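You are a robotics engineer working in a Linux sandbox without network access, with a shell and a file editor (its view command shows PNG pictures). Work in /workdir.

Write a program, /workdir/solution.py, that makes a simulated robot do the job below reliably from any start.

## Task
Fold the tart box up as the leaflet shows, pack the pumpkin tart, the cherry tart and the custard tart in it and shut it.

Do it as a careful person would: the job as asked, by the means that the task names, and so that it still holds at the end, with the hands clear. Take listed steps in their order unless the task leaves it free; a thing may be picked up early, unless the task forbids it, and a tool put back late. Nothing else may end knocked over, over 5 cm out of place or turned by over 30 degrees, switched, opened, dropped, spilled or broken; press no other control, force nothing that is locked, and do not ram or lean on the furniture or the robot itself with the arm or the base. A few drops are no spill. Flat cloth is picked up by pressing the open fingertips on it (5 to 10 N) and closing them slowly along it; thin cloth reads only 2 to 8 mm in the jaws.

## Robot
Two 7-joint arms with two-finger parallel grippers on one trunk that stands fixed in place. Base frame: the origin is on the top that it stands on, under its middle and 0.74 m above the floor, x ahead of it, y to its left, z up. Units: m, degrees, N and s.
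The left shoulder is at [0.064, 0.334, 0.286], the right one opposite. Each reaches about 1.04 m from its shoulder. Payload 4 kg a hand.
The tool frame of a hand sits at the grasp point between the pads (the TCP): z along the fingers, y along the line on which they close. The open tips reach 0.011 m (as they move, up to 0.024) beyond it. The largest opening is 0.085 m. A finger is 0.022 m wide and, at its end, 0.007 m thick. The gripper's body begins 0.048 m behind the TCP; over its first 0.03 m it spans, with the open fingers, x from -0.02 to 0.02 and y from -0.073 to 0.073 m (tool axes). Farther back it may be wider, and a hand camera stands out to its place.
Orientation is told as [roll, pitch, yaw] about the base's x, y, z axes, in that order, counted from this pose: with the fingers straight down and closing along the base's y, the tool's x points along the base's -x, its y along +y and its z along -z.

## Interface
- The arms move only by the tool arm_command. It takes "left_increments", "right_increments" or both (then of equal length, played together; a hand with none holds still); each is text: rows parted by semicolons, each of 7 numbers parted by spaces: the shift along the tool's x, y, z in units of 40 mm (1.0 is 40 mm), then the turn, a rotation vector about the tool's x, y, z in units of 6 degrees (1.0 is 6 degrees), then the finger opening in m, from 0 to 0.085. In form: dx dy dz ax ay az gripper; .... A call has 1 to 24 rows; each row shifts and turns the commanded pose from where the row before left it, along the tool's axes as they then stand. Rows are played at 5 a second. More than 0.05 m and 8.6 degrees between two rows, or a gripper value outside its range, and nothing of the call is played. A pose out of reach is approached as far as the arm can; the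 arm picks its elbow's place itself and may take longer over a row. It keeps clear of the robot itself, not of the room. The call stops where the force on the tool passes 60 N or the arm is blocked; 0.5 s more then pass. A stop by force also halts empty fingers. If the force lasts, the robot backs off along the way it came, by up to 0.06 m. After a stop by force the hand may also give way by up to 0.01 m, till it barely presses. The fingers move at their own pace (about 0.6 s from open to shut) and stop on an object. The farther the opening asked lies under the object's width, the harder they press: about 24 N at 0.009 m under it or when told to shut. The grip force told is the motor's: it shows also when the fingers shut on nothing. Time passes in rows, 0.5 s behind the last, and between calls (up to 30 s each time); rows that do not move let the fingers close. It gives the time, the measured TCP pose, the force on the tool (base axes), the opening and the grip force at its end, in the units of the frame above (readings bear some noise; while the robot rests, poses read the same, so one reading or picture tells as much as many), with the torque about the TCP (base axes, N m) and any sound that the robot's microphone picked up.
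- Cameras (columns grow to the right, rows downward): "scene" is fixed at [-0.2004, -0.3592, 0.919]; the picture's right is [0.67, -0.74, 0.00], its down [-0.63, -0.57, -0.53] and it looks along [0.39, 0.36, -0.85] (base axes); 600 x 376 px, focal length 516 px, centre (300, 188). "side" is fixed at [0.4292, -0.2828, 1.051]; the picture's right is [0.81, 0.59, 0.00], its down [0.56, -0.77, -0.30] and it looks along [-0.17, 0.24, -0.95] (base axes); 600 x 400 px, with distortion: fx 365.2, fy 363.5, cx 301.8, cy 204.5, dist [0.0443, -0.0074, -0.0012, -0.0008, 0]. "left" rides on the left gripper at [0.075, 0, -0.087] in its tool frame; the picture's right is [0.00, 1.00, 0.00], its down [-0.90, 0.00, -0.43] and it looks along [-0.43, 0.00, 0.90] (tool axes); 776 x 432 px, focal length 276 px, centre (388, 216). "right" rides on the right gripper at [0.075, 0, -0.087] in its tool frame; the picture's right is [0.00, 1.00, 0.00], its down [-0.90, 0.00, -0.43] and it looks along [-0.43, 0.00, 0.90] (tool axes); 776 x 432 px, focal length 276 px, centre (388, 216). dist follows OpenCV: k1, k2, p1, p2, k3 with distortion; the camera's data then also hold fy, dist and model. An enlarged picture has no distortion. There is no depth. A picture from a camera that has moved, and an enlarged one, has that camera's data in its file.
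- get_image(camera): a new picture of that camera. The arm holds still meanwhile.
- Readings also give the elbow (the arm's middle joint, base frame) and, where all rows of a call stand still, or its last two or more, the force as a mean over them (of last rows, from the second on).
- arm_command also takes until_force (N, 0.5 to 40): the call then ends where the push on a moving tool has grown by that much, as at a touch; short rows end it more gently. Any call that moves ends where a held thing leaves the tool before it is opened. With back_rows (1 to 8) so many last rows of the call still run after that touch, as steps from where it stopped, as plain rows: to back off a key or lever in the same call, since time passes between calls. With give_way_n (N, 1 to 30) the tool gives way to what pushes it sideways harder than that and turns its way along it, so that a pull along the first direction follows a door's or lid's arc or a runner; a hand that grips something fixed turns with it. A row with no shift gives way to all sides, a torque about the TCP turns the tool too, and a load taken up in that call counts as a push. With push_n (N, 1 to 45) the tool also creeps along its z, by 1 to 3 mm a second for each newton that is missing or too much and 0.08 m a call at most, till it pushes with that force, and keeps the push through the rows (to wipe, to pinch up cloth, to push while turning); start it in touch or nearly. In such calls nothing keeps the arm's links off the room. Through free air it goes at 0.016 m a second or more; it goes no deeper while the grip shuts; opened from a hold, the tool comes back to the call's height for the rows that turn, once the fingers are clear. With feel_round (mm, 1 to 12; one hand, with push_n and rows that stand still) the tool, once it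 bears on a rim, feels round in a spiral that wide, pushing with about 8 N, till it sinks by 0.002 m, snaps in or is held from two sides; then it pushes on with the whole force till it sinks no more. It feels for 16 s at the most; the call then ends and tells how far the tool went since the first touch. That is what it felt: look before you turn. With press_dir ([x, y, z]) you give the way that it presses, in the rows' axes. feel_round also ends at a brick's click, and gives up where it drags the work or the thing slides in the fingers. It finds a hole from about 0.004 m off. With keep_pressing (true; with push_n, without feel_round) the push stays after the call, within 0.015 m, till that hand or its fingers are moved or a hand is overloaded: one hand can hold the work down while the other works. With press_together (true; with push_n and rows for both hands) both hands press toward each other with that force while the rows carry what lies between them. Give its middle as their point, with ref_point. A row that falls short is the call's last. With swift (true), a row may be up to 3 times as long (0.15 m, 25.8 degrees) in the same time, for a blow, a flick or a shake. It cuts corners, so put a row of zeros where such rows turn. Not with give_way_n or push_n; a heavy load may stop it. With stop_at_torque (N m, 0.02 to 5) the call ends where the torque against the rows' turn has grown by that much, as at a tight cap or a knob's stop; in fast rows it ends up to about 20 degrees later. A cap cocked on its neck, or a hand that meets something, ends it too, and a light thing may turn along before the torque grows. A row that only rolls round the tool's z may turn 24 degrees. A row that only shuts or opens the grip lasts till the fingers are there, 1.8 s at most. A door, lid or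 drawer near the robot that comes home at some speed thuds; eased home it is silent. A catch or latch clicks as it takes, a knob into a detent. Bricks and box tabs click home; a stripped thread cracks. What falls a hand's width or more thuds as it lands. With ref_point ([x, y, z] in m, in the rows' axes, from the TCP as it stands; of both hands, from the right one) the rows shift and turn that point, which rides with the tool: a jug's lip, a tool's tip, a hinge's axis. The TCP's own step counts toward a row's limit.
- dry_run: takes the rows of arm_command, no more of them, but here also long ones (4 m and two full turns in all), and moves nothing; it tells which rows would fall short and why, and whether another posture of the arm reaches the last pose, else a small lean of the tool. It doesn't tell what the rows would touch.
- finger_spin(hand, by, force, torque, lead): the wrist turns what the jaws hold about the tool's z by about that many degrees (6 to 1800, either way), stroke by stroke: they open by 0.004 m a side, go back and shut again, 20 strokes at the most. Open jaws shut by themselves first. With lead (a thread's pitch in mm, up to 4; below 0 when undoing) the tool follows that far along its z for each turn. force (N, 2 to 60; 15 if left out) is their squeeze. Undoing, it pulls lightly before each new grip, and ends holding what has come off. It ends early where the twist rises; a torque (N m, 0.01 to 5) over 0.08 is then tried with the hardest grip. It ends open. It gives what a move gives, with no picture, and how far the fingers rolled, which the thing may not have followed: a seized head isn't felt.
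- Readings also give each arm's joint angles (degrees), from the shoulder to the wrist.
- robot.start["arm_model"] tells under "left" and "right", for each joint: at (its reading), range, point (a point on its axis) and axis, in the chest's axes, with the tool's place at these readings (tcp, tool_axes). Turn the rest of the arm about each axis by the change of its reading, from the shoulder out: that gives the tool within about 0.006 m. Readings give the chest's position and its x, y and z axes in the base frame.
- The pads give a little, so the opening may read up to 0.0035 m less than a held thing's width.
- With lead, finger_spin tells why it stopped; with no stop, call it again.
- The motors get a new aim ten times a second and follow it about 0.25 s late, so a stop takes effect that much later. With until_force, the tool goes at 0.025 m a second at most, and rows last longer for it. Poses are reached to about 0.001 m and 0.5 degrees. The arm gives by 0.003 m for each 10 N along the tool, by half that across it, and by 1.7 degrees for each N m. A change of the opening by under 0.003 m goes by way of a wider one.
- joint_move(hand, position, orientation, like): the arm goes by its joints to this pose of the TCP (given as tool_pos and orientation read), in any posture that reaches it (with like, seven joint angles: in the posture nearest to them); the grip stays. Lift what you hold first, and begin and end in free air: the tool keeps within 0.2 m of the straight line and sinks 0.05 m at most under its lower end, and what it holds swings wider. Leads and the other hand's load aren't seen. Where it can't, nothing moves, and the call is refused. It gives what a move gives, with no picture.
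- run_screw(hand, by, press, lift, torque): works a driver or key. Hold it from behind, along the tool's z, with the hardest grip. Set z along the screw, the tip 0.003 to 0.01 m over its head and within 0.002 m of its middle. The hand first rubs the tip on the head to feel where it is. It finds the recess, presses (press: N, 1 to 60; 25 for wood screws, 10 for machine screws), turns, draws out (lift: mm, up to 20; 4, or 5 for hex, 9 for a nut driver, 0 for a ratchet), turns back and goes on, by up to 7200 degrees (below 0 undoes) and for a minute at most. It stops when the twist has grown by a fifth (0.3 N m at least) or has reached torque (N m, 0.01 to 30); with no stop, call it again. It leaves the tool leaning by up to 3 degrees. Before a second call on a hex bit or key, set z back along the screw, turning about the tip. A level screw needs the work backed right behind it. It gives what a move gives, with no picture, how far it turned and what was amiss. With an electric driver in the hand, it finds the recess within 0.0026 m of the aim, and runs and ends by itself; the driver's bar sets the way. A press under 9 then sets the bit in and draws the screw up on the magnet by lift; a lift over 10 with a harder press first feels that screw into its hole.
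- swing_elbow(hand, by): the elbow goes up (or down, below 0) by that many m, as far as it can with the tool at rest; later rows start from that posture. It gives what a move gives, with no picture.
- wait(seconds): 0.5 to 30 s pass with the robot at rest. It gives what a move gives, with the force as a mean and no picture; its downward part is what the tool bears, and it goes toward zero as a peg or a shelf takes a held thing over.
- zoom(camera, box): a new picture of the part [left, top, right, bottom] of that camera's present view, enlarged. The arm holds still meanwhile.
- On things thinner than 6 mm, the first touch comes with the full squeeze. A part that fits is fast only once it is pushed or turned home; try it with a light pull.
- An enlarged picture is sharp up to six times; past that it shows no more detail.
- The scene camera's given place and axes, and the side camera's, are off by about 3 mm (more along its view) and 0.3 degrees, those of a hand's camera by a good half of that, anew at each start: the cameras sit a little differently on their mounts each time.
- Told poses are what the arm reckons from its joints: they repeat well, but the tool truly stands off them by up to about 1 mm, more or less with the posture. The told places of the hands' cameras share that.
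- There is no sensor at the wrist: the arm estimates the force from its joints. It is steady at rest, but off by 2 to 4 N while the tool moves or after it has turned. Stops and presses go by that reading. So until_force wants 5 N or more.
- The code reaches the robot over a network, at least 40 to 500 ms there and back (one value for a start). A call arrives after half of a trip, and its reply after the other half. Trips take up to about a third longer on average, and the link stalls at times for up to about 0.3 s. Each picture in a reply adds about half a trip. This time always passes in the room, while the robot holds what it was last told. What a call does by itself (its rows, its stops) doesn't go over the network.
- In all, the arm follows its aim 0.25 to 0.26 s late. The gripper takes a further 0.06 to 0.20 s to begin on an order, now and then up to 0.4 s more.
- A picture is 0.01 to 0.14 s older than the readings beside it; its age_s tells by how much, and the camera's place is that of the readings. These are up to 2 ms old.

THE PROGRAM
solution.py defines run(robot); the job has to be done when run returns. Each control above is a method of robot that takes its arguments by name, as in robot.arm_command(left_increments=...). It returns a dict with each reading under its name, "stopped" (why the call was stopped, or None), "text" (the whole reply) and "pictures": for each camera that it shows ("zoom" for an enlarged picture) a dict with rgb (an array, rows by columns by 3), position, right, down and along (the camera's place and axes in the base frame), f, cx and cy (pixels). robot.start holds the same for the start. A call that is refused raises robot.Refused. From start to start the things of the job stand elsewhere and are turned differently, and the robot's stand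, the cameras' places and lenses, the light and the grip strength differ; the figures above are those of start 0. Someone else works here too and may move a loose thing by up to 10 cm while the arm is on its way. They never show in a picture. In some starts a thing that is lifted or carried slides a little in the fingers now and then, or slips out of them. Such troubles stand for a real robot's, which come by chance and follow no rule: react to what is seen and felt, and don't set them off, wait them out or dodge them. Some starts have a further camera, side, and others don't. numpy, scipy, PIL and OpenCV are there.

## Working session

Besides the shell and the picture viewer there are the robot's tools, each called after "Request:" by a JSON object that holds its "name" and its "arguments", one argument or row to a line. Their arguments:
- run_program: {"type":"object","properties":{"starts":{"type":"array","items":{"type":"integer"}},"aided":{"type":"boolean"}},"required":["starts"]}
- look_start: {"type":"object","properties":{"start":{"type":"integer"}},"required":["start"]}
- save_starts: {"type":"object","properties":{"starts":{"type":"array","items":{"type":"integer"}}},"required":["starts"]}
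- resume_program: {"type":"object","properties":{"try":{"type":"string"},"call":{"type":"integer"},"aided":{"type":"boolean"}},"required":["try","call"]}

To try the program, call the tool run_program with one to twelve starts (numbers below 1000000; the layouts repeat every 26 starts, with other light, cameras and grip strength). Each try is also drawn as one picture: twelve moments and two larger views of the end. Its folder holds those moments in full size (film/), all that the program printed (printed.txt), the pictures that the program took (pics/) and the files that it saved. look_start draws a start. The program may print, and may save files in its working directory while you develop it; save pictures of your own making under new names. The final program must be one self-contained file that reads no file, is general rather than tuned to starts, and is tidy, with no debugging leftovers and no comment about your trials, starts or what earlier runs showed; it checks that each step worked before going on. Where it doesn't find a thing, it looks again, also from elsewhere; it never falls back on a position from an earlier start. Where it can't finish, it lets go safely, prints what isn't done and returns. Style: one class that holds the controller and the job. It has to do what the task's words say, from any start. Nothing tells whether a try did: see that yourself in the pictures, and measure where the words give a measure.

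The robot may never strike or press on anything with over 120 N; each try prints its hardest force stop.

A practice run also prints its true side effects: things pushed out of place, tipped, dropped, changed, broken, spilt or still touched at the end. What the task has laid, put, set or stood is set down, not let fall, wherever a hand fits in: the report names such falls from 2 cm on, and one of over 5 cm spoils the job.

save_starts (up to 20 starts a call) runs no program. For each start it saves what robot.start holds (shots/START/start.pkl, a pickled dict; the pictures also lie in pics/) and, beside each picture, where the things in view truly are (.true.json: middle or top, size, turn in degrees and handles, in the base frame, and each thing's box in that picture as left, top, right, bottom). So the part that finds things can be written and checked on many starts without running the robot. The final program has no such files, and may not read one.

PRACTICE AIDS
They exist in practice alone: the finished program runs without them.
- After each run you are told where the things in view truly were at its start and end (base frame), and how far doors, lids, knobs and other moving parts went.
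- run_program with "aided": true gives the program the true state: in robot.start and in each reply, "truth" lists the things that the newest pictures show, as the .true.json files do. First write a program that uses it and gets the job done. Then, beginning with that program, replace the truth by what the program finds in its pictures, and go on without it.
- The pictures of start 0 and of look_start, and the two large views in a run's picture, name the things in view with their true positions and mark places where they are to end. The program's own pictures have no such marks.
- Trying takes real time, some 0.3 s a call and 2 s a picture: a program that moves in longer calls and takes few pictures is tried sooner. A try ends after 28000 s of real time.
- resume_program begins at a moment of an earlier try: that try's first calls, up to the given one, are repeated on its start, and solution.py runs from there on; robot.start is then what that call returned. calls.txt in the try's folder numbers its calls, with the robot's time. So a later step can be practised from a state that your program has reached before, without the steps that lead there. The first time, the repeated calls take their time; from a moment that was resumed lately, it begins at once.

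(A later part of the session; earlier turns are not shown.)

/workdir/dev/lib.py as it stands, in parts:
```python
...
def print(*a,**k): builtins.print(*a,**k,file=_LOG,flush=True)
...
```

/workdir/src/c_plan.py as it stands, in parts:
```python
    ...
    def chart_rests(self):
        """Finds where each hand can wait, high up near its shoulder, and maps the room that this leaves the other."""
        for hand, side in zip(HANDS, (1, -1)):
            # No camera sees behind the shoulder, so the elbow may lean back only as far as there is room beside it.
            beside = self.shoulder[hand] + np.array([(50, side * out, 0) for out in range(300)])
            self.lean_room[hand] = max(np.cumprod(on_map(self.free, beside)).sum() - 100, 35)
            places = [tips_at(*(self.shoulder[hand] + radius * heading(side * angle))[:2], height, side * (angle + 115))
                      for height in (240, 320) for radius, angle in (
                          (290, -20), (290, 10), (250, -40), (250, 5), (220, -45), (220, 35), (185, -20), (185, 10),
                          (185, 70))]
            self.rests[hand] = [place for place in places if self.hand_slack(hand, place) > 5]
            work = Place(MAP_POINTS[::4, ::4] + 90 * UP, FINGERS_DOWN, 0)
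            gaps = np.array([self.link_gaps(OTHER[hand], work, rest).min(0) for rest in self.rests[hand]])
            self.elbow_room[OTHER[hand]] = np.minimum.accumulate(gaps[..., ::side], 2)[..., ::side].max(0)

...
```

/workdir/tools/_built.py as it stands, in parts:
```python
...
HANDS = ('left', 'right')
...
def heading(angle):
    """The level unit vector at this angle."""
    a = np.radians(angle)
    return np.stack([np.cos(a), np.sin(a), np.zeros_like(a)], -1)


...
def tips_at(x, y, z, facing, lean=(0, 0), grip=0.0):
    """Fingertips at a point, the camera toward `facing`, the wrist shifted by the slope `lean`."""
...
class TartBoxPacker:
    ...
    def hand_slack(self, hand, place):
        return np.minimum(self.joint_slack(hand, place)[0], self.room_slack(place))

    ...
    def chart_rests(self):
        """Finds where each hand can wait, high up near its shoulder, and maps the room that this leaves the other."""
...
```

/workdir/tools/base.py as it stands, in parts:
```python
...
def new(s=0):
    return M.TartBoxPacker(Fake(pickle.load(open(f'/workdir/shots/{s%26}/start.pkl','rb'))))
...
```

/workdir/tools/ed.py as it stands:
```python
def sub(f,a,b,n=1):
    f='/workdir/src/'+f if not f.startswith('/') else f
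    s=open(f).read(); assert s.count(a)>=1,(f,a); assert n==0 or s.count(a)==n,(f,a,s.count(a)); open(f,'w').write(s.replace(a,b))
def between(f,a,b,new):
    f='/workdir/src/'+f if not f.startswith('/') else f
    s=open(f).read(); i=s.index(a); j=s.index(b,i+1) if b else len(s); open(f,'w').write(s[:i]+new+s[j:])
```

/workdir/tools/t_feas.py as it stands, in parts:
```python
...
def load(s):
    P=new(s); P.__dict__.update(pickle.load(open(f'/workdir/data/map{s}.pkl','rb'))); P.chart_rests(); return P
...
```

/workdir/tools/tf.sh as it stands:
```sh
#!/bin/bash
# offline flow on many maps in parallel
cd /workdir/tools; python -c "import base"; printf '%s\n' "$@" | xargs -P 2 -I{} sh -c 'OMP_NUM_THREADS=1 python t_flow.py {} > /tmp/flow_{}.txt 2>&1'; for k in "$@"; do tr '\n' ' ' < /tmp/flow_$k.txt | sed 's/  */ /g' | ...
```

```bash
cd /workdir; cat src/f_job.py
```

```text
    # ================================================================ moving the box

    def shift_box(self, hand, hold, route):
        """Drags the flat blank, or carries the box by a wall, along a route of poses; tells whether it got there."""
        route = np.column_stack([route[:, :2], np.unwrap(route[:, 2], period=360)])
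        route[1:-1] = (route[:-2] + 2 * route[1:-1] + route[2:]) / 4
        places = [in_base(hold, pose) for pose in route]
        self.travel_alone(hand, [raised(places[0], 65), *places, raised(places[-1], 65)])
        self.glance()
        for _ in range(3):
            if not hold.grip:
                route[:, 2] = self.pose[2]
            gaps = [self.distance(self.pose, pose) for pose in route]
            if gaps[-1] < 7 or min(gaps) > 25:
                break
            ahead = [in_base(hold, pose) for pose in route[min(np.argmin(gaps) + 1, len(route) - 1):]]
            self.travel_alone(hand, [in_base(raised(hold, 55), self.pose), *ahead, raised(ahead[-1], 65)])
            if hold.grip:
                self.play(hand, [hold], 15)
                if self.set_grip(hand, 0) > 13:
                    raise Trouble('the fingers did not shut on the wall')
                self.carry(hand, [place._replace(grip=0) for place in ahead], 18)
                self.set_grip(hand, hold.grip)
            else:
                self.hold_down(hand, hold, 16)
                lag = 6 * unit((route[-1] - self.pose) * (1, 1, 0))
                self.move({hand: ahead + [ahead[-1]._replace(point=ahead[-1].point + lag)]}, 13, push_n=16)
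            self.pose = route[-1]
            self.look()
        return self.distance(self.pose, route[-1]) < 16

    def carry(self, hand, places, step):
        """Moves a hand that holds something, and gives up if that leaves the fingers."""
        self.loaded = True
        self.move({hand: places}, step)
        self.loaded = False

    def make_room(self, steps):
        """Brings the box to where the first of the steps can be done: gives the hand, the way and its help."""
        step = steps[0]
        if self.tries(step) > 1:
            self.plan.clear()
        for _ in range(5):
            if step.name not in self.plan or self.distance(self.pose, self.plan[step.name][0]) > 25:
                cost, self.plan = self.plan_moves(steps)
                if cost >= 1e6:
                    break
            if all(self.shift_box(*move) for move in self.plan.pop(step.name)[1]):
                (slack,), ((hand, way, keys),) = self.best_ways(step, self.folds, self.pose[None])
                if slack > LEAST_SLACK:
                    self.plan[step.name] = self.pose, []
                    self.tried.append((step.name, hand, way))
                    return HANDS[hand], step.ways[way], (step.ways[way].helps or [None])[keys]
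        raise Trouble('the box did not come to a place with room')

    # ================================================================ the steps

    def fold_steps(self, s):
        """The steps that fold the box up to its open lid, beginning with the side wall on side `s`."""
        return [self.side_step(s), self.side_step(-s),
                self.ear_step(s, 1), self.ear_step(-s, 1), self.ear_step(-s, -1), self.ear_step(s, -1),
                self.front_step(), self.wing_step(s), self.wing_step(-s), self.flap_step(),
                self.back_step(), self.lid_step()]

    @staticmethod
    def holders(spots, away, facings=(0, 60, -60), leans=(0, 0.3), angles=(0, 55, -55)):
        """The key places, hover and touch, of each way to hold the card down; `away` is the bearing from the work."""
        slopes = [lean * heading(away + angle)[:2] for lean in leans for angle in (angles if lean else (0,))]
        places = [tips_at(*spot, CARD, away + facing, slope)
                  for slope, spot, facing in itertools.product(slopes, spots, facings)]
        return [[raised(place, 70), place] for place in places]

    @staticmethod
    def pusher(x, y, outward, spin=0):
        """Places of a fingertip whose flat face pushes toward a crease, by its distance from it and its height."""
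        return lambda u, z: tips_at(*((x, y) + (u + 11) * heading(outward)[:2]), z, outward + spin)

    def raise_edge(self, hand, at, name, width):
        """Lifts a flat panel by pressing on its edge, and brings the fingertip under it."""
        if self.folds[name] < 10:
            self.play(hand, [at(width + 6, 30), at(width + 6, 6)], 20)
            table = self.feel_table(hand)
            inward, edge = at(0, 0).point - at(1, 0).point, fingertips(at(width, table))
            # The card gives way a little, till the holding hand bears the push.
            for presses in ((2, 8, 12), *[(EDGE_PRESS + 1,)] * 3):
                before = self.pose
                self.play(hand, [at(width - press, table) for press in presses])
                slipped = (in_box(fingertips(self.measured(hand)), self.pose) - edge) @ inward
                if slipped > 8:
                    break
                self.pose = self.pose + slipped * inward @ yawed(-self.pose[2])
                if in_box(self.pose * (1, 1, 0), before) @ inward < 2.5:
                    break
            arc = [at(width * np.cos(a) - EDGE_PRESS * np.cos(1.5 * a), table + width * np.sin(a))
                   for a in np.radians([0, 7, 14, 21, 28, 35, 42])]
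            self.play(hand, [*arc, at(0.8 * width, 0.6 * width)])
        self.play(hand, [at(width + 7, 0.5 * width), at(width + 7, 1.5), at(width, 1.5)], 20)

    def feel_table(self, hand):
        height = self.feel_down(hand, 12, 6)
        if height is not None and height > 2.2:
            raise Trouble('the fingertip did not land on the table')
        return 0.3 if height is None else height + 0.1

    def side_step(self, s):
        def fold(hand, at):
            self.raise_edge(hand, at, name, 41.2)
            self.play(hand, [at(*p) for p in ((38, 2), (30, 8), (20, 16), (8, 22), (-5, 23), (-15, 21), (-23, 19))], 7)
            self.pause(15)
            self.play(hand, [at(-15, 25), at(20, 25), at(35, 35)], 15)

        name, outward, ways = ('side', s), 90 - 90 * s, []
        for spin, y in itertools.product((0, 180), (0, -50, 50)):
            at = self.pusher(84 * s, y, outward, spin)
            helps = self.holders([(-56 * s, y)], outward + 180, angles=(0, 50, -50, 95, -95))
            ways.append(Way([at(47, 70), at(47, 0), at(-23, 19)], helps, at))
        return Step(f'the {SIDE_NAMES[s]} side wall', {name: 82.0}, {name: 74}, ways, 45, fold)

    def ear_step(self, s, end):
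        def at(facing, angle, gap=0.0, z=14.0):
            normal, along = heading(angle) * (s, end, 0), heading(angle + 90) * (s, end, 0)
            half = 11 * abs(normal @ heading(facing)) + 12 * abs(normal @ heading(facing + 90))
            hinge = np.array([s * (84 + 17 / np.tan(np.radians(max(self.folds['side', s], 76)))), end * 73.3, z])
            return tips_at(*(hinge + 30 * along + (half + CARD / 2 + gap) * normal), facing)

        def nudge(facing):
            # Folding its ears leaves the wall leaning out, and the ears' tips in the front wall's way.
            half = 11 * abs(heading(facing)[0]) + 10 * abs(heading(facing)[1])
            spots = (102, -96), (102, -60), (83.5, -60), (83.5, -60), (100, -60)
            return [at(facing, 75, 4, 30)] + [tips_at(s * (x + half), y, 30, facing) for x, y in spots]

        def fold(hand, facing):
            again = self.folds[name] > 60
            peak = (158 if end < 0 else 166) + 4 * again
            self.play(hand, [at(facing, -10, 10, 70), at(facing, -10, 10),
                             *[at(facing, angle) for angle in np.linspace(0, peak, 10)]], 20)
            self.pause(3 + 3 * again)
            self.play(hand, [at(facing, angle) for angle in (140, 115, 90, 75)] + (nudge(facing) if end < 0 else []))

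        name, outward = ('front ear' if end < 0 else 'back ear', s), bearing(np.array([s, end]))
        helps = self.holders([(-48 * s, -42 * end)], outward + 180)
        ways = [Way([at(facing, -10, 10, 70), at(facing, -10, 10), at(facing, 75), at(facing, 165)], helps, facing)
                for facing in outward + np.array([45, -45, 0, 90, -90])]
        return Step(f'the {SIDE_NAMES[s]} {name[0]}', {name: 90.0}, {name: 82 if end < 0 else 86}, ways, 20, fold)

    def front_step(self):
        def on_inner(front, rim):
            a, b = np.radians([front, front + rim + 6])
            return 76.5 + 41.3 * np.cos(a) + 32 * np.cos(b), 0.5 + 41.3 * np.sin(a) + 32 * np.sin(b)

        def astride(x, facing, grip, z):
            return tips_at(x, grip / 2 - 78, z, facing, grip=grip)

        def fold(hand, detail):
            x, facing = detail
            at = self.pusher(x, 0, -90)
            self.play(hand, [at(171, 30), at(171, 6)], 20)
            if self.folds['rim'] + self.folds['inner'] < 15:
                table = self.feel_table(hand)
                self.play(hand, [at(164, table), at(157, table), at(157, table + 5), at(156, table + 12), at(154, 20),
                                 at(151, 28), at(147, 36), at(139, 38), at(131, 38)], 9)
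                self.play(hand, [at(150, 44), at(171, 40), at(171, 6)], 30)
            self.play(hand, [at(*p) for p in ((160, 7), (152, 15), (144, 23), (134, 30), (122, 34))], 12)
            # The inner wall is kept high till the front wall stands, lest it drag the ears along.
            self.play(hand, [at(*on_inner(*p)) for p in ((12, 74), (22, 72), (32, 70), (42, 68), (52, 66), (62, 64),
                                                         (74, 64), (77, 74), (78, 84), (79, 92))])
            # The fingers turn and open astride the walls. The inner one follows the inner wall down and slips off it.
            self.play(hand, [tips_at(x, y, z, facing, grip=grip) for y, z, grip in (
                (-50, 47, 0), (-61, 47, 20), (-71, 47, 40), (-71, 47, 40), (-70, 39, 40))])
            for stage in ((39.8, 35), (43, 32), (43, 28)), ((39.8, 22), (36.6, 16)), ((36.6, 9), (33, 5)):
                self.play(hand, [astride(x, facing, grip, z) for grip, z in stage], 7)
            self.play(hand, [tips_at(x, y, 5, facing, grip=grip) for y, grip in ((-66, 27), (-69, 20))]
                      + [tips_at(x, y, 5, facing, grip=15)._replace(grip=0) for y in (-72, -74, -74, -72)])
            if self.measured(hand).grip > 12:
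                raise Trouble('the inner wall did not go down')
            self.set_grip(hand, 30)
            self.play(hand, [tips_at(x, -72, 58, facing, grip=30), *[tips_at(x, -73, 54, facing)] * 4])
            if self.measured(hand).grip > 1.5:
                raise Trouble('the front wall sprang open')
            self.feel_down(hand, 19, 25)

        ways = []
        for s in (1, -1):
            at, helps = self.pusher(-10 * s, 0, -90), self.holders([(25 * s, 50)], 90, leans=(0.2, 0.35))
            ways += [Way([at(171, 70), at(171, 0), at(49, 46), astride(-10 * s, facing, 40, 36),
                          astride(-10 * s, facing, 12, 10)], helps, (-10 * s, facing)) for facing in (0, 180)]
        return Step('the front wall', {'front': 89.0, 'rim': 82.0, 'inner': 97.0}, {'front': 83, 'inner': 80}, ways,
                    45, fold)

    def wing_step(self, s):
        def fold(hand, at):
            self.raise_edge(hand, at, name, 32.7)
            self.play(hand, [at(*p) for p in ((26, 2), (22, 5.5), (18, 9.5), (14, 13), (4, 17), (-5, 18))], 12)
            self.play(hand, [at(-8, 20), at(25, 22), at(30, 35)])

        name, outward, ways = ('wing', s), 90 - 90 * s, []
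        for spin, y in itertools.product((0, 180), (205, 228, 190)):
            at, helps = self.pusher(79.6 * s, y, outward, spin), self.holders([(-53 * s, y)], outward + 180)
            ways.append(Way([at(39, 70), at(39, 0), at(-8, 18)], helps, at))
        return Step(f'the {SIDE_NAMES[s]} wing', {name: 50.0}, {name: 36}, ways, 45, fold)

    def flap_step(self):
        def fold(hand, at):
            self.raise_edge(hand, at, 'flap', 32.7)
            self.play(hand, [at(*p) for p in ((26, 2), (22, 5.5), (18, 9.5), (14, 13), (4, 17), (-6, 18), (-13, 17),
                                              (-19, 14), (-27, 12), (-31, 8), (-31, 6))], 12)
            self.pause(8)
            self.play(hand, [at(-21, 20), at(25, 22)])

        ways = []
        for x in (0, -45, 45):
            at, helps = self.pusher(x, 260.3, 90), self.holders([(x, 140)], -90, leans=(0.2, 0.35))
            ways.append(Way([at(39, 70), at(39, 0), at(-31, 9)], helps, at))
        return Step('the flap', {'flap': 103.0}, {'flap': 96}, ways, 45, fold)

    def back_step(self):
        def pinch(facing, back, lid, grip=0.0, off=0.0):
            tilt = np.radians(back + lid + 8)
            y, z = lid_point(back, lid, 142.9) + (9 + off) * np.array([-np.sin(tilt), np.cos(tilt)])
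            return tips_at(0, y, z, facing, (0, -np.tan(tilt)))._replace(grip=grip)

        def under(angle, drop):
            return at(76.5 + 181 * np.cos(np.radians(angle)), 1.5 + 181 * np.sin(np.radians(angle)) - drop)

        def fold(hand, facing):
            # Pulling the lid up by its flap, kept straight, breaks the back wall's crease and not the lid's.
            back, lid = self.folds['back'], self.folds['lid']
            if back < 15:
                self.play(hand, [pinch(facing, back, lid, 30, 50), pinch(facing, back, lid, 30)], 20)
                self.set_grip(hand, 0)
                self.play(hand, [pinch(facing, *p) for p in [(back + 2, lid + 2), (max(back, 8), 4), (15, 4), (22, 4),
                                                             (29, 4), *[(35, 4)] * 6, (24, 3), (14, 0)]])
                self.set_grip(hand, 30)
                self.play(hand, [pinch(facing, 14, 0, 30, 45)])
            self.play(hand, [at(272, 100), at(272, 40)])
            self.play(hand, [at(272, 8), at(260, 8), *[under(angle, 24) for angle in (10, 13, 17, 22, 30, 40)]], 20)
            self.play(hand, [*[under(angle, 26) for angle in (50, 60, 70, 80)], at(*top)], 30)
            self.pause(3)
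            self.play(hand, [under(70, 26), under(50, 26), at(240, 120), at(240, 170)])

        at, top = self.pusher(0, 0, 90), lid_point(76, 22, 144.4) - np.array([0, 28])
        helps = self.holders([(0, -18), (0, -35)], -90, (0, 90, -90), (0.3, 0.45))
        ways = [Way([pinch(facing, 0, 0, 30, 60), pinch(facing, 0, 0, 30), pinch(facing, 35, 4), at(272, 100),
                     at(272, 8), at(*top)], helps, facing) for facing in (0, 180)]
        return Step('the back wall', {'back': 38.0, 'lid': 8.0}, {'back': 22}, ways, 30, fold)

    def lid_step(self):
        def behind(back, lid, gap=0.0):
            y, z = lid_point(back, lid, 120)
            return at(y + gap, z)

        def fold(hand, stop):
            back, lid = self.folds['back'], self.folds['lid']
            self.play(OTHER[hand], [raised(stop, 60), stop, stop._replace(point=stop.point + (0, 10, 0))], 20)
            self.play(hand, [behind(back, lid, 45), *[behind(*p) for p in (
                (back, lid), (58, 18), (68, 22), (78, 28), (88, 35), (90, 43), (90, 50))]], 30)
            self.pause(12)
            self.play(hand, [*[behind(*p) for p in ((85, 38), (70, 28), (52, 18))], at(175, 150), at(185, 215)])
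            self.play(OTHER[hand], [stop._replace(point=stop.point - (0, 5, 0))])

        at, stop = self.pusher(0, 0, 90), tips_at(0, -100, 15, -90, (0, -0.3))
        way = Way([at(250, 170), behind(38, 8, 45), behind(78, 28), behind(90, 50)], [[raised(stop, 60), stop]], stop)
        return Step('the lid', {'back': 47.0, 'lid': 25.0}, {'back': 39, 'lid': 17}, [way], 0, fold)

    def grasps(self, hand, tart, lean):
        """The base-frame places in which a hand can take a tart, each with its slack."""
        places = [tips_at(*tart[:2], tart[2] - TART_TOP + 8, facing, lean * heading(facing)[:2], 72)
                  for facing in range(0, 360, 20)]
        low = stacked(places)
        return places, np.min([self.joint_slack(hand, low)[0], self.hand_slack(hand, raised(low, 50)),
                               self.alone_slack(hand, low)], 0)

    def tart_step(self, name, x, y, facing):
        def pack(hand, detail):
            self.take_tart(hand, name, *detail)
            self.set_tart(hand, name, detail[1])

        ways = []
        for lean in (0, 0.2, -0.2, 0.4, -0.4):
            hands = {hand: min(self.grasps(hand, self.tarts[name], lean)[1].max(), AMPLE_SLACK - 25 * abs(lean))
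                     for hand in HANDS}
            slots = [tips_at(x, y, CARD + 3, way, lean * heading(way)[:2], 53) for way in (facing, facing + 180)]
            ways += [Way([raised(slot, 48), raised(slot, 3)], (), (lean, slot), hands) for slot in slots]
        return Step(f'the {name} tart', {}, {}, ways, 0, pack, name)

    def take_tart(self, hand, name, lean, slot):
        for _ in range(4):
            places, slack = self.grasps(hand, self.tarts[name], lean)
            slack = np.minimum(slack, self.off_card(stacked(places), card_above(self.folds, 12)) + 6)
            if slack.max() < 2 * LEAST_SLACK:
                raise Trouble('the tart cannot be taken this way')
            spins = [abs(wrap(bearing(place.axes[:, 0]) - bearing(slot.axes[:, 0]) - self.pose[2])) for place in places]
            grasp = places[np.argmax(np.minimum(slack, 20) - np.array(spins) / 30 + 3 * np.minimum(slack, 0))]
            self.travel_alone(hand, [raised(grasp, 70), grasp, in_base(slot, self.pose)])
            shift = self.look_for_tart([self.snap(hand)], name)
            if np.linalg.norm(shift) < 12:
                break
            self.chart_room()
        else:
            raise Trouble('the tart was not where it had been seen')
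        grasp = grasp._replace(point=grasp.point + shift)
        self.move({hand: [raised(grasp, 40), raised(grasp, 14)]}, 15)
        height = self.feel_down(hand, 36, 7)
        if height is None or height > self.tarts[name][2] - 5:
            raise Trouble('the fingers did not come down beside the tart')
        self.move({hand: [raised(self.aim[hand], 3 + tip_length(53) - tip_length(72))]})
        if not 50 < self.set_grip(hand, TART_GRIP) < 57:
            raise Trouble('the fingers did not shut on the tart')

    def look_for_tart(self, views, name):
        """Finds a tart again, from farther off if need be; gives its shift."""
        before = self.tarts[name]
        found = self.find_tarts(views, [name], before, 140)
        if not found:
            found = self.find_tarts(self.survey(), [name]) or self.find_tarts([self.view_of(before)], [name])
            if not found:
                raise Trouble(f'the {name} tart was not found')
            self.tarts.update(found)
            return np.full(3, np.inf)
        self.tarts.update(found)
        return self.tarts[name] - before

    def set_tart(self, hand, name, slot):
        slot = slot._replace(grip=TART_GRIP)
        start = raised(self.aim[hand], 52 - fingertips(self.aim[hand])[2])
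        path = self.leg(hand, start, in_base(raised(slot, 46), self.pose), self.aim[OTHER[hand]])[1]
        if path is None:
            raise Trouble('the tart has no clear path')
        try:
            self.carry(hand, path, 30)
            self.glance()
        except Trouble:
            if self.has_tart(hand):
                self.move({hand: [start]}, 30)
            raise
        self.play(hand, [raised(slot, 44), raised(slot, 14)], 15)
        self.feel_down(hand, 14, 6)
        self.set_grip(hand, 62)
        self.tarts[name] = placed(fingertips(slot) * (1, 1, 0) + UP * (CARD + TART_TOP), self.pose)

    def tuck_step(self):
        def at(s, facing, x, back, lid, inward=27.0, roll=0.2, up=0.0):
            y, z = lid_point(back, lid, 130, inward)
            return tips_at(s * (x + 11), y - 12 * roll, z - 12 + up, facing, (0.06 * s, roll))

        def tuck(hand, facings):
            def both(rows, step):
                self.move({side: [in_base(at(s, facings[s], *row), self.pose) for row in rows]
                           for side, s in ((hand, 1), (OTHER[hand], -1))}, step)

            back, lid = self.folds['back'], self.folds['lid']
            both([(118, back, lid, 23, 0.2, 50), (118, back, lid, 23), (104, back, lid, 23),
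                  *[(x, back, lid, inward) for x, inward in ((98, 24), (92, 25), (86, 26), (81, 27), (76, 27))]], 40)
            both([(76, b, l, 27, roll) for b, l, roll in (
                (back + 3, lid + 10, 0.05), (back + 12, lid + 17, -0.1), (back + 24, lid + 21, -0.2), (86, 50, -0.2),
                (90, 57, -0.2), (90, 64, -0.2), (90, 66, -0.1), (90, 70, 0))], 20)
            both([(84, 90, 70, 27, 0), (104, 90, 70, 27, 0), (104, 90, 70, 27, 0, 70)], 40)
            # The box slides toward the lid as its back wall comes upright.
            self.pose = self.pose + 13 * heading(self.pose[2] + 90)

        tucked = {'back': 90.0, 'lid': 66.0, ('wing', 1): 88.0, ('wing', -1): 88.0}
        rows = [(118, 47, 25, 23, 0.2, 50), (118, 47, 25, 23), (76, 47, 25), (76, 71, 46, 27, -0.2),
                (76, 90, 64, 27, -0.2), (104, 90, 70, 27, 0)]
        ways = [Way([at(1, one, *row) for row in rows], [[at(-1, two, *row) for row in rows]], {1: one, -1: two})
                for one, two in ((0, 180), (0, 0), (180, 180))]
        return Step('the wings', tucked, {'lid': 55, ('wing', 1): 76, ('wing', -1): 76}, ways, 0, tuck)

    def shut_step(self):
        def shut(hand, place):
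            self.play(hand, [raised(place, 61)])
            if (self.feel_down(hand, 61, 15) or 0) > 52:
                raise Trouble('the lid did not go down')
            self.pause(5)
            self.lift_hands(hand, height=130)
            self.pause(3)

        places = [tips_at(0, -35, 39, facing) for facing in range(0, 360, 45)]
        ways = [Way([raised(place, 95), place], (), place) for place in places]
        return Step('the lid shut', {'lid': 91.0}, {'lid': 83}, ways, 0, shut)

    # ================================================================ the job

    def attempt(self, steps):
        """One attempt at the first of the steps; tells whether it worked."""
        step = steps[0]
        hand, way, keys = self.make_room(steps)
        if keys:
            self.travel({hand: in_base(way.keys[0], self.pose), OTHER[hand]: in_base(keys[0], self.pose)})
            self.glance()
        if step.force:
            self.hold_down(OTHER[hand], keys[-1], step.force)
            self.glance()
        elif not keys and not step.tart:
            self.travel_alone(hand, [in_base(key, self.pose) for key in way.keys])
            self.glance()
        step.method(hand, way.detail)
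        self.folds.update(step.folds)
        return self.achieved(step)

    def achieved(self, step):
        """Looks whether things are as a step should leave them."""
        views = self.look(step.folds)
        if not step.tart:
            return all(self.folds[name] >= angle for name, angle in step.least.items())
        if self.boxed(step.tart):
            self.look_for_tart(views, step.tart)
        place = in_box(self.tarts[step.tart], self.pose)[:2]
        # A tart that lies askew in the box is set right if it can be taken again, and else left there.
        astray = min(np.linalg.norm(place - slot[:2]) for slot in TART_SLOTS) > 12
        if not self.boxed(step.tart) or astray and self.tries(step) < 3:
            return False
        self.packed.append(place)
        del self.tarts[step.tart]
        return True

    def tries(self, step):
        return sum(name == step.name for name, *_ in self.tried)

    def let_go(self):
        """Sets down a tart that is still held, opens the fingers and lifts the hands clear, the holding one last."""
        self.loaded = False
        for hand in sorted(HANDS, key=lambda hand: hand == self.holder):
            opening = self.measured(hand).grip
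            with contextlib.suppress(Trouble, self.robot.Refused):
                if self.has_tart(hand):
                    self.feel_down(hand, fingertips(self.aim[hand])[2], 6)
            with contextlib.suppress(Trouble, self.robot.Refused):
                if opening > 1.5 and fingertips(self.aim[hand])[2] < 150:
                    self.set_grip(hand, min(opening + 16, 85))
            with contextlib.suppress(Trouble, self.robot.Refused):
                self.lift_hands(hand, height=95)

    def has_tart(self, hand):
        return self.aim[hand].grip == TART_GRIP and self.measured(hand).grip > TART_GRIP + 2

    def remaining(self, side, done):
        """The steps that are still to do, as things now lie."""
        slots = sorted(TART_SLOTS, key=lambda slot: -min([50] + [np.linalg.norm(at - slot[:2]) for at in self.packed]))
        tarts = [self.tart_step(name, *slot) for name, slot in zip([one for one in TARTS if one in self.tarts], slots)]
        steps = self.fold_steps(side) + tarts + [self.tuck_step(), self.shut_step()]
        return [step for step in steps if step.name not in done]

    def run(self):
        done, setbacks, troubled = [], 0, False
        try:
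            self.take_stock()
        except (Trouble, self.robot.Refused) as trouble:
            print(f'Nothing is done: {trouble}')
            return
        side = min((1, -1), key=lambda s: self.plan_moves(self.fold_steps(s)[:2])[0])
        while (steps := self.remaining(side, done)) and setbacks < 8:
            try:
                setbacks += 1
                if troubled and self.achieved(steps[0]) or self.attempt(steps):
                    done, setbacks = done + [steps[0].name], 0
                troubled = False
            except (Trouble, self.robot.Refused) as trouble:
                print(f'{steps[0].name}: {trouble}')
                troubled = True
                self.let_go()
        if steps:
            self.let_go()
            print('Not done:', ', '.join(step.name for step in steps))
```

```bash
cd /workdir; cat src/b_ctl.py; cat tools/t_flow.py; cat tools/t_feas.py | head -30; ls runs/*/map.pkl | wc -l
```

```text
class TartBoxPacker:
    """The controller and the job."""

    def __init__(self, robot):
        self.robot = robot
        self.state = dict(robot.start)
        chest = np.array(self.state['chest position'])
        self.shoulder = {hand: (chest + np.array(robot.start['arm_model'][hand]['point'][0]) * (1, 1, 0)) * 1000
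                         for hand in HANDS}
        self.aim = {hand: self.measured(hand) for hand in HANDS}
        self.loaded, self.holder, self.balked = False, None, None
        self.mount_error = np.zeros(12)
        self.mount_information = np.diag(np.tile([2.0, 2.0, 4.0, 0.2, 0.2, 0.2], 2) ** -2.0)
        self.card_tint = {hand: np.array([0.01, 0.17]) for hand in HANDS}
        self.pose = self.board = self.free = self.table = self.room = None
        self.folds = dict.fromkeys(CREASES, 0.0)
        self.tarts, self.plan, self.rests, self.elbow_room = {}, {}, {}, {}
        self.lean_room = dict.fromkeys(HANDS, np.inf)
        self.packed, self.tried = [], []

    # ================================================================ moving

    def call(self, name, **arguments):
        reply = getattr(self.robot, name)(**arguments)
        before = self.holder and fingertips(self.measured(self.holder))
        self.state.update(reply)
        if self.holder:
            # The card creeps along with the finger that holds it down.
            self.pose = self.pose + (fingertips(self.measured(self.holder)) - before) * (1, 1, 0)
        return reply

    def reading(self, hand, name):
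        return np.array(self.state[f'{hand}_{name}'], float)

    def measured(self, hand):
        axes = Rotation.from_euler('xyz', self.reading(hand, 'orientation'), degrees=True).as_matrix() @ FINGERS_DOWN
        return Place(self.reading(hand, 'tool_pos') * 1000, axes,
                     float(np.clip(self.reading(hand, 'grip_width') * 1000, 0, 85)))

    def resync(self, *hands):
        """Takes the measured pose for the commanded one, as it is in free air and after a stop."""
        for hand in hands:
            self.aim[hand] = self.measured(hand)._replace(grip=self.aim[hand].grip)

    def cut_into_rows(self, paths, step):
        """The places after each row, for paths of equal length that are played together."""
        rows, last = {hand: [] for hand in paths}, dict(self.aim)
        for goals in zip(*paths.values()):
            goals = dict(zip(paths, goals))
            shift = {hand: goals[hand].point - last[hand].point for hand in paths}
            spin = {hand: Rotation.from_matrix(last[hand].axes.T @ goals[hand].axes).as_rotvec() for hand in paths}
            count = 1 + int(max(max(np.linalg.norm(shift[hand]) / step, np.degrees(np.linalg.norm(spin[hand])) / 8.5)
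                                for hand in paths))
            for hand, share in itertools.product(paths, np.arange(1, count + 1) / count):
                rows[hand].append(Place(last[hand].point + share * shift[hand],
                                        last[hand].axes @ Rotation.from_rotvec(share * spin[hand]).as_matrix(),
                                        goals[hand].grip))
            last = goals
        return rows

    def increments(self, hand, places):
        text = []
        for before, after in zip([self.aim[hand]] + places, places):
            numbers = [*(after.point - before.point) @ before.axes / 40,
                       *Rotation.from_matrix(before.axes.T @ after.axes).as_rotvec(degrees=True) / 6, after.grip / 1000]
            text.append(' '.join(f'{number:.5f}' for number in numbers))
        return ';'.join(text)

    def move(self, paths, step=40.0, **options):
        """Plays a base-frame path for each given hand; tells whether a touch ended it."""
        rows, restarts = self.cut_into_rows(paths, step), 0
        if self.holder in paths:
            self.holder = None
        while any(rows.values()):
            count = min(self.rows_at_a_time(hand, rows[hand][:24]) for hand in rows)
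            reply = self.call('arm_command', **options,
                              **{f'{hand}_increments': self.increments(hand, rows[hand][:count]) for hand in rows})
            stop, short = reply['stopped'] or '', re.search(r'(?:(left|right) hand )?out of reach', reply['text'])
            last_row = re.search(r'stopped in row (\d+)', reply['text'])
            played = int(last_row.group(1)) if last_row else count
            self.aim.update({hand: rows[hand][:played][-1] for hand in rows})
            if stop or short or 'push_n' in options:
                self.resync(*rows)
            if 'as much as was asked' in stop:
                return True
            stalled = 'blocked' in stop and 'outside' not in stop and all(
                np.linalg.norm(self.reading(hand, 'force')) < 8 for hand in rows)
            if (stalled or 'left the tool' in stop and not self.loaded) and restarts < 8:
                rows = self.cut_into_rows({hand: rows[hand][played - 1:] for hand in rows}, step)
                restarts += 1
            elif stop or short:
                self.balked = short and short.group(1)
                raise Trouble(stop or 'a place was out of reach')
            else:
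                rows = {hand: rows[hand][count:] for hand in rows}
                for hand in () if self.holder or options else rows:
                    self.straighten(hand)
        return False

    def rows_at_a_time(self, hand, places):
        """How many of these rows can be played before the arm's posture has to be looked after."""
        path = stacked([self.aim[hand]] + places)
        turns = np.array([self.joint_slack(hand, path)[1], 1.3 * bearing(path.point - self.shoulder[hand])])
        turned = np.maximum.accumulate(np.abs(wrap(turns[:, 1:] - turns[:, :1])).max(0))
        return max(1, (turned < (180 if self.holder else 70)).sum())

    def straighten(self, hand):
        """Swings a sagging elbow up again, and unwinds the first and third joints where they have come into line."""
        if np.linalg.norm(self.reading(hand, 'elbow') * 1000 - self.arm_line(hand, self.aim[hand])[1]) > 60:
            self.call('swing_elbow', hand=hand, by=0.3)
        _, lean, wound = np.abs(self.reading(hand, 'joint angles')[:3])
        if wound > 35 and lean < 14 or wound > 90 and fingertips(self.aim[hand])[2] > 180:
            with contextlib.suppress(self.robot.Refused):
                self.jump(hand, self.aim[hand])

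    def play(self, hand, places, step=40.0, **options):
        """Plays one hand's path, given in the box frame."""
        return self.move({hand: [in_base(place, self.pose) for place in places]}, step, **options)

    def pause(self, seconds):
        self.call('wait', seconds=seconds)

    def set_grip(self, hand, grip):
        """Opens or shuts the fingers in place, and gives their opening."""
        self.move({hand: [self.aim[hand]._replace(grip=grip)] * 3})
        return self.measured(hand).grip

    def feel_down(self, hand, depth, force):
        """Lowers a hand till it touches; gives the height of its fingertips, or None without a touch."""
        if self.move({hand: [raised(self.aim[hand], -depth)]}, until_force=force):
            return fingertips(self.measured(hand))[2]
        return None

    def hold_down(self, hand, place, force):
        """Presses the shut fingers on the card at a box-frame place, and leaves them pressing."""
        self.play(hand, [raised(place, 8)], 20)
        height = self.feel_down(hand, 18, 9)
        if height is None or abs(height - CARD) > 4:
            raise Trouble('the holding finger did not land on the card')
        self.move({hand: [self.aim[hand]] * 3}, push_n=force, keep_pressing=True)
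        self.holder = hand

    def lift_hands(self, *hands, height=FREE_HEIGHT):
        """Lifts the fingertips straight up into free air, and on toward a height as far as there is room."""
        def lifted(place, level):
            return raised(place, max(level - fingertips(place)[2], 0))

        def slack(hand, place):
            return min(self.hand_slack(hand, place), self.robot_apart(hand, place, goals[OTHER[hand]]))

        goals = {hand: lifted(self.aim[hand], FREE_HEIGHT * (hand in hands)) for hand in HANDS}
        least = {hand: min(slack(hand, goals[hand]) - 5, 0) for hand in hands}
        for level, hand in itertools.product(np.arange(height, FREE_HEIGHT, -10)[::-1], hands):
            if slack(hand, lifted(goals[hand], level)) > least[hand]:
                goals[hand] = lifted(goals[hand], level)
        self.move({hand: [goals[hand]] for hand in hands if goals[hand].point[2] > self.aim[hand].point[2] + 1}, 35)
        self.resync(*hands)

    def jump(self, hand, place):
        """Goes to a base-frame place by the joints, into the posture with the elbow up."""
        side = 1 if hand == 'left' else -1
        swing = bearing(place.point - self.shoulder[hand])
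        like = [-side * swing, 0, 0, 95, 0, 80, -side * wrap(bearing(place.axes[:, 0]) - swing)]
        reply = self.call('joint_move', hand=hand, position=(place.point / 1000).tolist(), like=list(map(float, like)),
                          orientation=Rotation.from_matrix(place.axes @ FINGERS_DOWN).as_euler('xyz', True).tolist())
        self.resync(hand)
        if reply['stopped']:
            raise Trouble(reply['stopped'])

from t_feas import *
import inspect,os
class Dry(M.TartBoxPacker):
    T=0; pics=0; cur=''
    def call(s,name,**a):
        if name=='wait': s.T+=a['seconds']
        elif name=='arm_command': s.T+=0.9+0.2*(1+max(v.count(';') for k,v in a.items() if 'incr' in k))
        return {'stopped':None,'text':''}
    def measured(s,h):
        if not hasattr(s,'aim'): return super().measured(h)
        p=s.aim[h]; return p._replace(grip=52.4 if p.grip==48 else p.grip)
    def move(s,paths,step=40.,**o):
        rows=s.cut_into_rows(paths,step); n=len(next(iter(rows.values()))); S={h:stacked(rows[h]) if h in rows else stacked([s.aim[h]]*n) for h in HANDS}
        w={'apart':s.robot_apart('left',S['left'],S['right']).min()}
        for h in rows: w[h+'j']=s.joint_slack(h,S[h])[0].min(); w[h+'r']=s.room_slack(S[h]).min()
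        bad={k:round(float(v)) for k,v in w.items() if v<-3}
        if bad and 'tart' not in s.cur: print('   ',s.cur,[f.function for f in inspect.stack()[1:4]],bad)
        return super().move(paths,step,**o)
    def feel_down(s,h,d,f):
        who=inspect.stack()[1].function; z={'hold_down':3,'feel_table':0,'take_tart':10,'set_tart':5,'shut':41,'fold':41}[who]
        s.T+=2; s.aim[h]=raised(s.aim[h],z-fingertips(s.aim[h])[2]); return z
    def snap(s,h): s.pics+=1; s.T+=.3
    def see_box(s,v,w,t=0): return Fit(1,1,1,s.pose,s.folds),True
    def look_for_tart(s,h,n): s.pics+=1; return np.zeros(3)
    def take_stock(s):
        s.chart_rests()
        for h,side in zip(HANDS,(1,-1)): s.aim[h]=tips_at(340,side*160,335,-side*90,-.25*heading(-side*90)[:2])
    def plan_moves(s,steps):
        f=f'/tmp/plan_{s.s}_{len(steps)}_{steps[0].name}_{s.pose.round()}.pkl'
        r=super().plan_moves(steps); print('  plan',len(steps),'%.1f'%r[0],sum(len(m) for _,m in r[1].values())); return r
    def attempt(s,steps): s.cur=steps[0].name; return super().attempt(steps)
for k in map(int,sys.argv[1:]):
    P=Dry(Fake(pickle.load(open(f'/workdir/shots/{k%26}/start.pkl','rb')))); P.__dict__.update(pickle.load(open(f'/workdir/data/map{k}.pkl' if k<26 else sorted(glob.glob(f'/workdir/runs/*_start{k}/map.pkl'))[0],'rb'))); P.s=k
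    t=time.time(); print('start',k); P.run(); print('  T %.0f pics %d cpu %.0f'%(P.T,P.pics,time.time()-t))
from base import *
import sys,itertools
def load(s):
    P=new(s); P.__dict__.update(pickle.load(open(f'/workdir/data/map{s}.pkl','rb'))); P.chart_rests(); return P
def allsteps(P,side): return P.fold_steps(side)+[P.tart_step(n) for n in TARTS]+[P.tuck_step(),P.shut_step()]
if __name__=='__main__':
  P=load(0)
  for st in allsteps(P,1):
    g=[round(float(min(hands_apart(stacked(w.keys),k).min() for k in keys))) for w in st.ways for keys in w.helps]
    print(st.name,len(st.ways),g[:30])
  for s in map(int,sys.argv[1:]):
    P=load(s); steps=allsteps(P,1)
    poses=np.stack(np.meshgrid(np.arange(0,540,18.),np.arange(-420,420,18.),np.arange(36)*10.,indexing='ij'),-1).reshape(-1,3)
    folds=dict(P.folds); out=[]
    t=time.time()
    for st in steps:
        ok=P.card_slack(folds,poses)>0
        b,c=P.best_ways(st,folds,poses[ok]); folds={**folds,**st.folds}
        out.append(f'{st.name[4:14]}:{(b>0).sum()}/{(b>10).sum()}/{b.max():.0f}')
    print(s,P.pose,'%.1fs'%(time.time()-t),' '.join(out))
57
```

```bash
cd /workdir/tools; cat base.py | head -30; cat > t_rest.py <<'E'
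from t_feas import *
cands=[(h,r,a) for h in (240,320) for r,a in ((290,-20),(290,10),(250,-40),(250,5),(220,-45),(220,35),(185,-20),(185,10),(185,70))]
extra=[(320,r,a) for r,a in ((275,-42),(290,-45),(270,-55),(300,-35),(320,-45))]+[(380,r,a) for r,a in ((275,-42),(290,-30),(250,-40),(290,-20))]
seen=set()
for f in sorted(glob.glob('/workdir/runs/*/map.pkl')):
    k=int(f.split('start')[1].split('/')[0])
    if k in seen: continue
    seen.add(k)
    P=new(k); P.__dict__.update(pickle.load(open(f,'rb')))
    try: P.chart_rests()
    except Exception as e: pass
    out=[]
    for hand,side in zip(HANDS,(1,-1)):
        sl=lambda h,r,a: float(P.hand_slack(hand,tips_at(*(P.shoulder[hand]+r*heading(side*a))[:2],h,side*(a+115))))
        n=sum(sl(*c)>5 for c in cands)
        if n<4: out.append((hand,n,round(max(sl(*c) for c in cands)),int(P.lean_room[hand]),[round(sl(*c)) for c in extra]))
    if out: print(k,k%26,out)
E
python t_rest.py
```

```text
# offline harness: builds the class from src parts
import pickle,numpy as np,glob,time,cv2
from PIL import Image
np.set_printoptions(precision=2,suppress=True,linewidth=200)
def source(parts=None):
    fs=sorted(glob.glob('/workdir/src/[a-y]_*.py')); return ''.join(open(f).read() for f in fs)
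import os
if open('/workdir/tools/_built.py').read()!=source(): open('/workdir/tools/_built.py','w').write(source())
from _built import *
import _built as M
class Fake:
    def __init__(s,start): s.start=start
    class Refused(Exception): pass
def new(s=0):
    return M.TartBoxPacker(Fake(pickle.load(open(f'/workdir/shots/{s%26}/start.pkl','rb'))))
def views_of(P,raw):
    out=[]
    for v in raw:
        if v['cam'] in HANDS: P.state.update(v['r']); out.append(P.to_view(v['cam'],v))
    return out
def true_pose(T):
    b=T['tart box']; A=[];Bq=[]
    for n,l in (('left side',(-84,0)),('right side',(84,0)),('front wall',(0,-76.5)),('back wall',(0,76.5))):
        if n in T and T[n]['at']==b['at']: A.append(l); Bq.append(np.array(T[n]['pivot'][:2])*1000)
    A=np.array(A+[(0,0)],float); Bq=np.array(Bq+[np.array(b['centre'][:2])*1000]); a=np.radians(b['yaw']); A0=A-A.mean(0); B0=Bq-Bq.mean(0)
    r=A0@np.array([[np.cos(a),np.sin(a)],[-np.sin(a),np.cos(a)]]); a+=(r[:,0]*B0[:,1]-r[:,1]*B0[:,0]).sum()/((A0**2).sum()+3400)
    c=Bq.mean(0)-A.mean(0)@np.array([[np.cos(a),np.sin(a)],[-np.sin(a),np.cos(a)]])
    return np.array([*c,np.degrees(a)])
def overlay(P,v,pose,folds,reach=2,k=1):
    im=(cv2.cvtColor(v.colour,cv2.COLOR_Lab2RGB)*255).clip(0,255).astype(np.uint8); im[v.clear==0]//=2; im[v.clear==0,2]+=50Traceback (most recent call last):
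  File "/workdir/tools/t_rest.py", line 9, in <module>
    P=new(k); P.__dict__.update(pickle.load(open(f,'rb')))
                                ~~~~~~~~~~~^^^^^^^^^^^^^^
EOFError: Ran out of input
```

```bash
cd /workdir/tools; sed -i 's/    if k in seen: continue/    if k in seen or os.path.getsize(f)<100: continue/' t_rest.py; python t_rest.py
```

```text
Traceback (most recent call last):
  File "/workdir/tools/t_rest.py", line 9, in <module>
    P=new(k); P.__dict__.update(pickle.load(open(f,'rb')))
                                ~~~~~~~~~~~^^^^^^^^^^^^^^
EOFError: Ran out of input
```

```bash
cd /workdir/tools; ls -laS ../runs/*/map.pkl | tail -4; python - <<'E'
s=open('t_rest.py').read()
s=s.replace("    P=new(k); P.__dict__.update(pickle.load(open(f,'rb')))\n","    P=new(k)\n    try: P.__dict__.update(pickle.load(open(f,'rb')))\n    except EOFError: continue\n")
open('t_rest.py','w').write(s)
E
python t_rest.py
```

```text
-rw-r--r-- 1 agent agent 12732002 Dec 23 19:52 ../runs/070_start149/map.pkl
-rw-r--r-- 1 agent agent 12730264 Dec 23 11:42 ../runs/046_start0/map.pkl
-rw-r--r-- 1 agent agent 12730264 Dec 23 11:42 ../runs/046_start1/map.pkl
-rw-r--r-- 1 agent agent 12730264 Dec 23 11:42 ../runs/046_start7/map.pkl
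33 7 [('right', 2, 27, 118, [24, 24, 29, 21, 24, 37, 0, 36, -45])]
34 8 [('left', 2, 41, 35, [0, 15, -5, 25, 45, -4, 11, -29, 11])]
43 17 [('right', 3, 27, 103, [27, 34, 59, 21, 31, 37, 0, 36, -45])]
50 24 [('right', 2, 26, 106, [34, 41, 59, 21, 32, 37, 0, 36, -45])]
59 7 [('right', 3, 36, 106, [42, 32, 59, 21, 24, 37, 0, 36, -45])]
60 8 [('left', 2, 43, 37, [2, 17, -3, 27, 47, -2, 13, -27, 13])]
76 24 [('right', 2, 26, 97, [34, 41, 57, 21, 31, 37, 0, 33, -45])]
90 12 [('right', 2, 46, 40, [5, 20, 0, 30, 50, 1, 16, -24, 16])]
93 15 [('left', 2, 43, 37, [2, 17, -3, 27, 47, -2, 13, -27, 13])]
97 19 [('right', 1, 7, 67, [24, 24, 27, 21, 24, 28, 0, 3, -45])]
98 20 [('right', 3, 34, 103, [31, 34, 59, 21, 39, 37, 0, 36, -45])]
109 5 [('right', 2, 46, 40, [5, 20, 0, 30, 50, 1, 16, -24, 16])]
112 8 [('left', 2, 43, 37, [2, 17, -3, 27, 47, -2, 13, -27, 13])]
119 15 [('left', 2, 41, 35, [0, 15, -5, 25, 45, -4, 11, -29, 11])]
121 17 [('right', 3, 28, 106, [26, 29, 59, 21, 29, 37, 0, 36, -45])]
137 7 [('right', 2, 24, 112, [24, 24, 29, 21, 24, 37, 0, 36, -45])]
147 17 [('right', 3, 28, 97, [24, 27, 57, 21, 27, 37, 0, 33, -45])]
150 20 [('right', 3, 34, 97, [29, 31, 57, 21, 32, 37, 0, 33, -45])]
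154 24 [('right', 2, 26, 97, [34, 42, 57, 21, 32, 37, 0, 33, -45])]
149 19 [('right', 0, -2, 58, [23, 24, 18, 21, 24, 19, 0, -6, -45])]
```

```bash
cd /workdir/tools; cat > e1.py <<'E'
from ed import *
sub('c_plan.py','''                          (290, -20), (290, 10), (250, -40), (250, 5), (220, -45), (220, 35), (185, -20), (185, 10),
                          (185, 70))]
            self.rests[hand] = [place for place in places if self.hand_slack(hand, place) > 5]
''','''                          (320, -45), (290, -45), (290, -20), (290, 10), (250, -40), (250, 5), (220, -45), (220, 35),
                          (185, -20), (185, 10), (185, 70))]
            slacks = [self.hand_slack(hand, place) for place in places]
            self.rests[hand] = [place for place, slack in zip(places, slacks) if slack > min(5, max(slacks) - 1)]
''')
E
python e1.py; time ./tf.sh 149 97 137 154 119 60
```

```text
start 149 plan 2 10.2 1 plan 2 6.6 2 plan 17 24.4 6 the left side wall ['travel', 'travel_alone', 'shift_box'] {'rightr': -21} T 667 pics 123 cpu 43 

start 97 plan 2 10.2 1 plan 2 6.6 2 plan 17 22.8 6 the left side wall ['travel', 'travel_alone', 'shift_box'] {'rightr': -21} T 670 pics 123 cpu 43 

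start 137 plan 2 14.5 2 plan 2 28.5 1 plan 17 50.7 9 the right side wall ['travel', 'travel_alone', 'shift_box'] {'rightr': -21} T 695 pics 135 cpu 32 

start 154 plan 2 7.5 1 plan 2 6.8 0 plan 17 37.6 8 the left side wall ['travel', 'attempt', 'attempt'] {'rightr': -21} T 702 pics 131 cpu 40 

start 119 plan 2 1000007.5 1 plan 2 11.9 2 plan 17 46.0 7 T 710 pics 127 cpu 40 

start 60 plan 2 12.8 1 plan 2 12.8 1 plan 17 52.2 9 T 766 pics 135 cpu 43 

real	2m8.903s
user	3m54.188s
sys	0m6.607s
```

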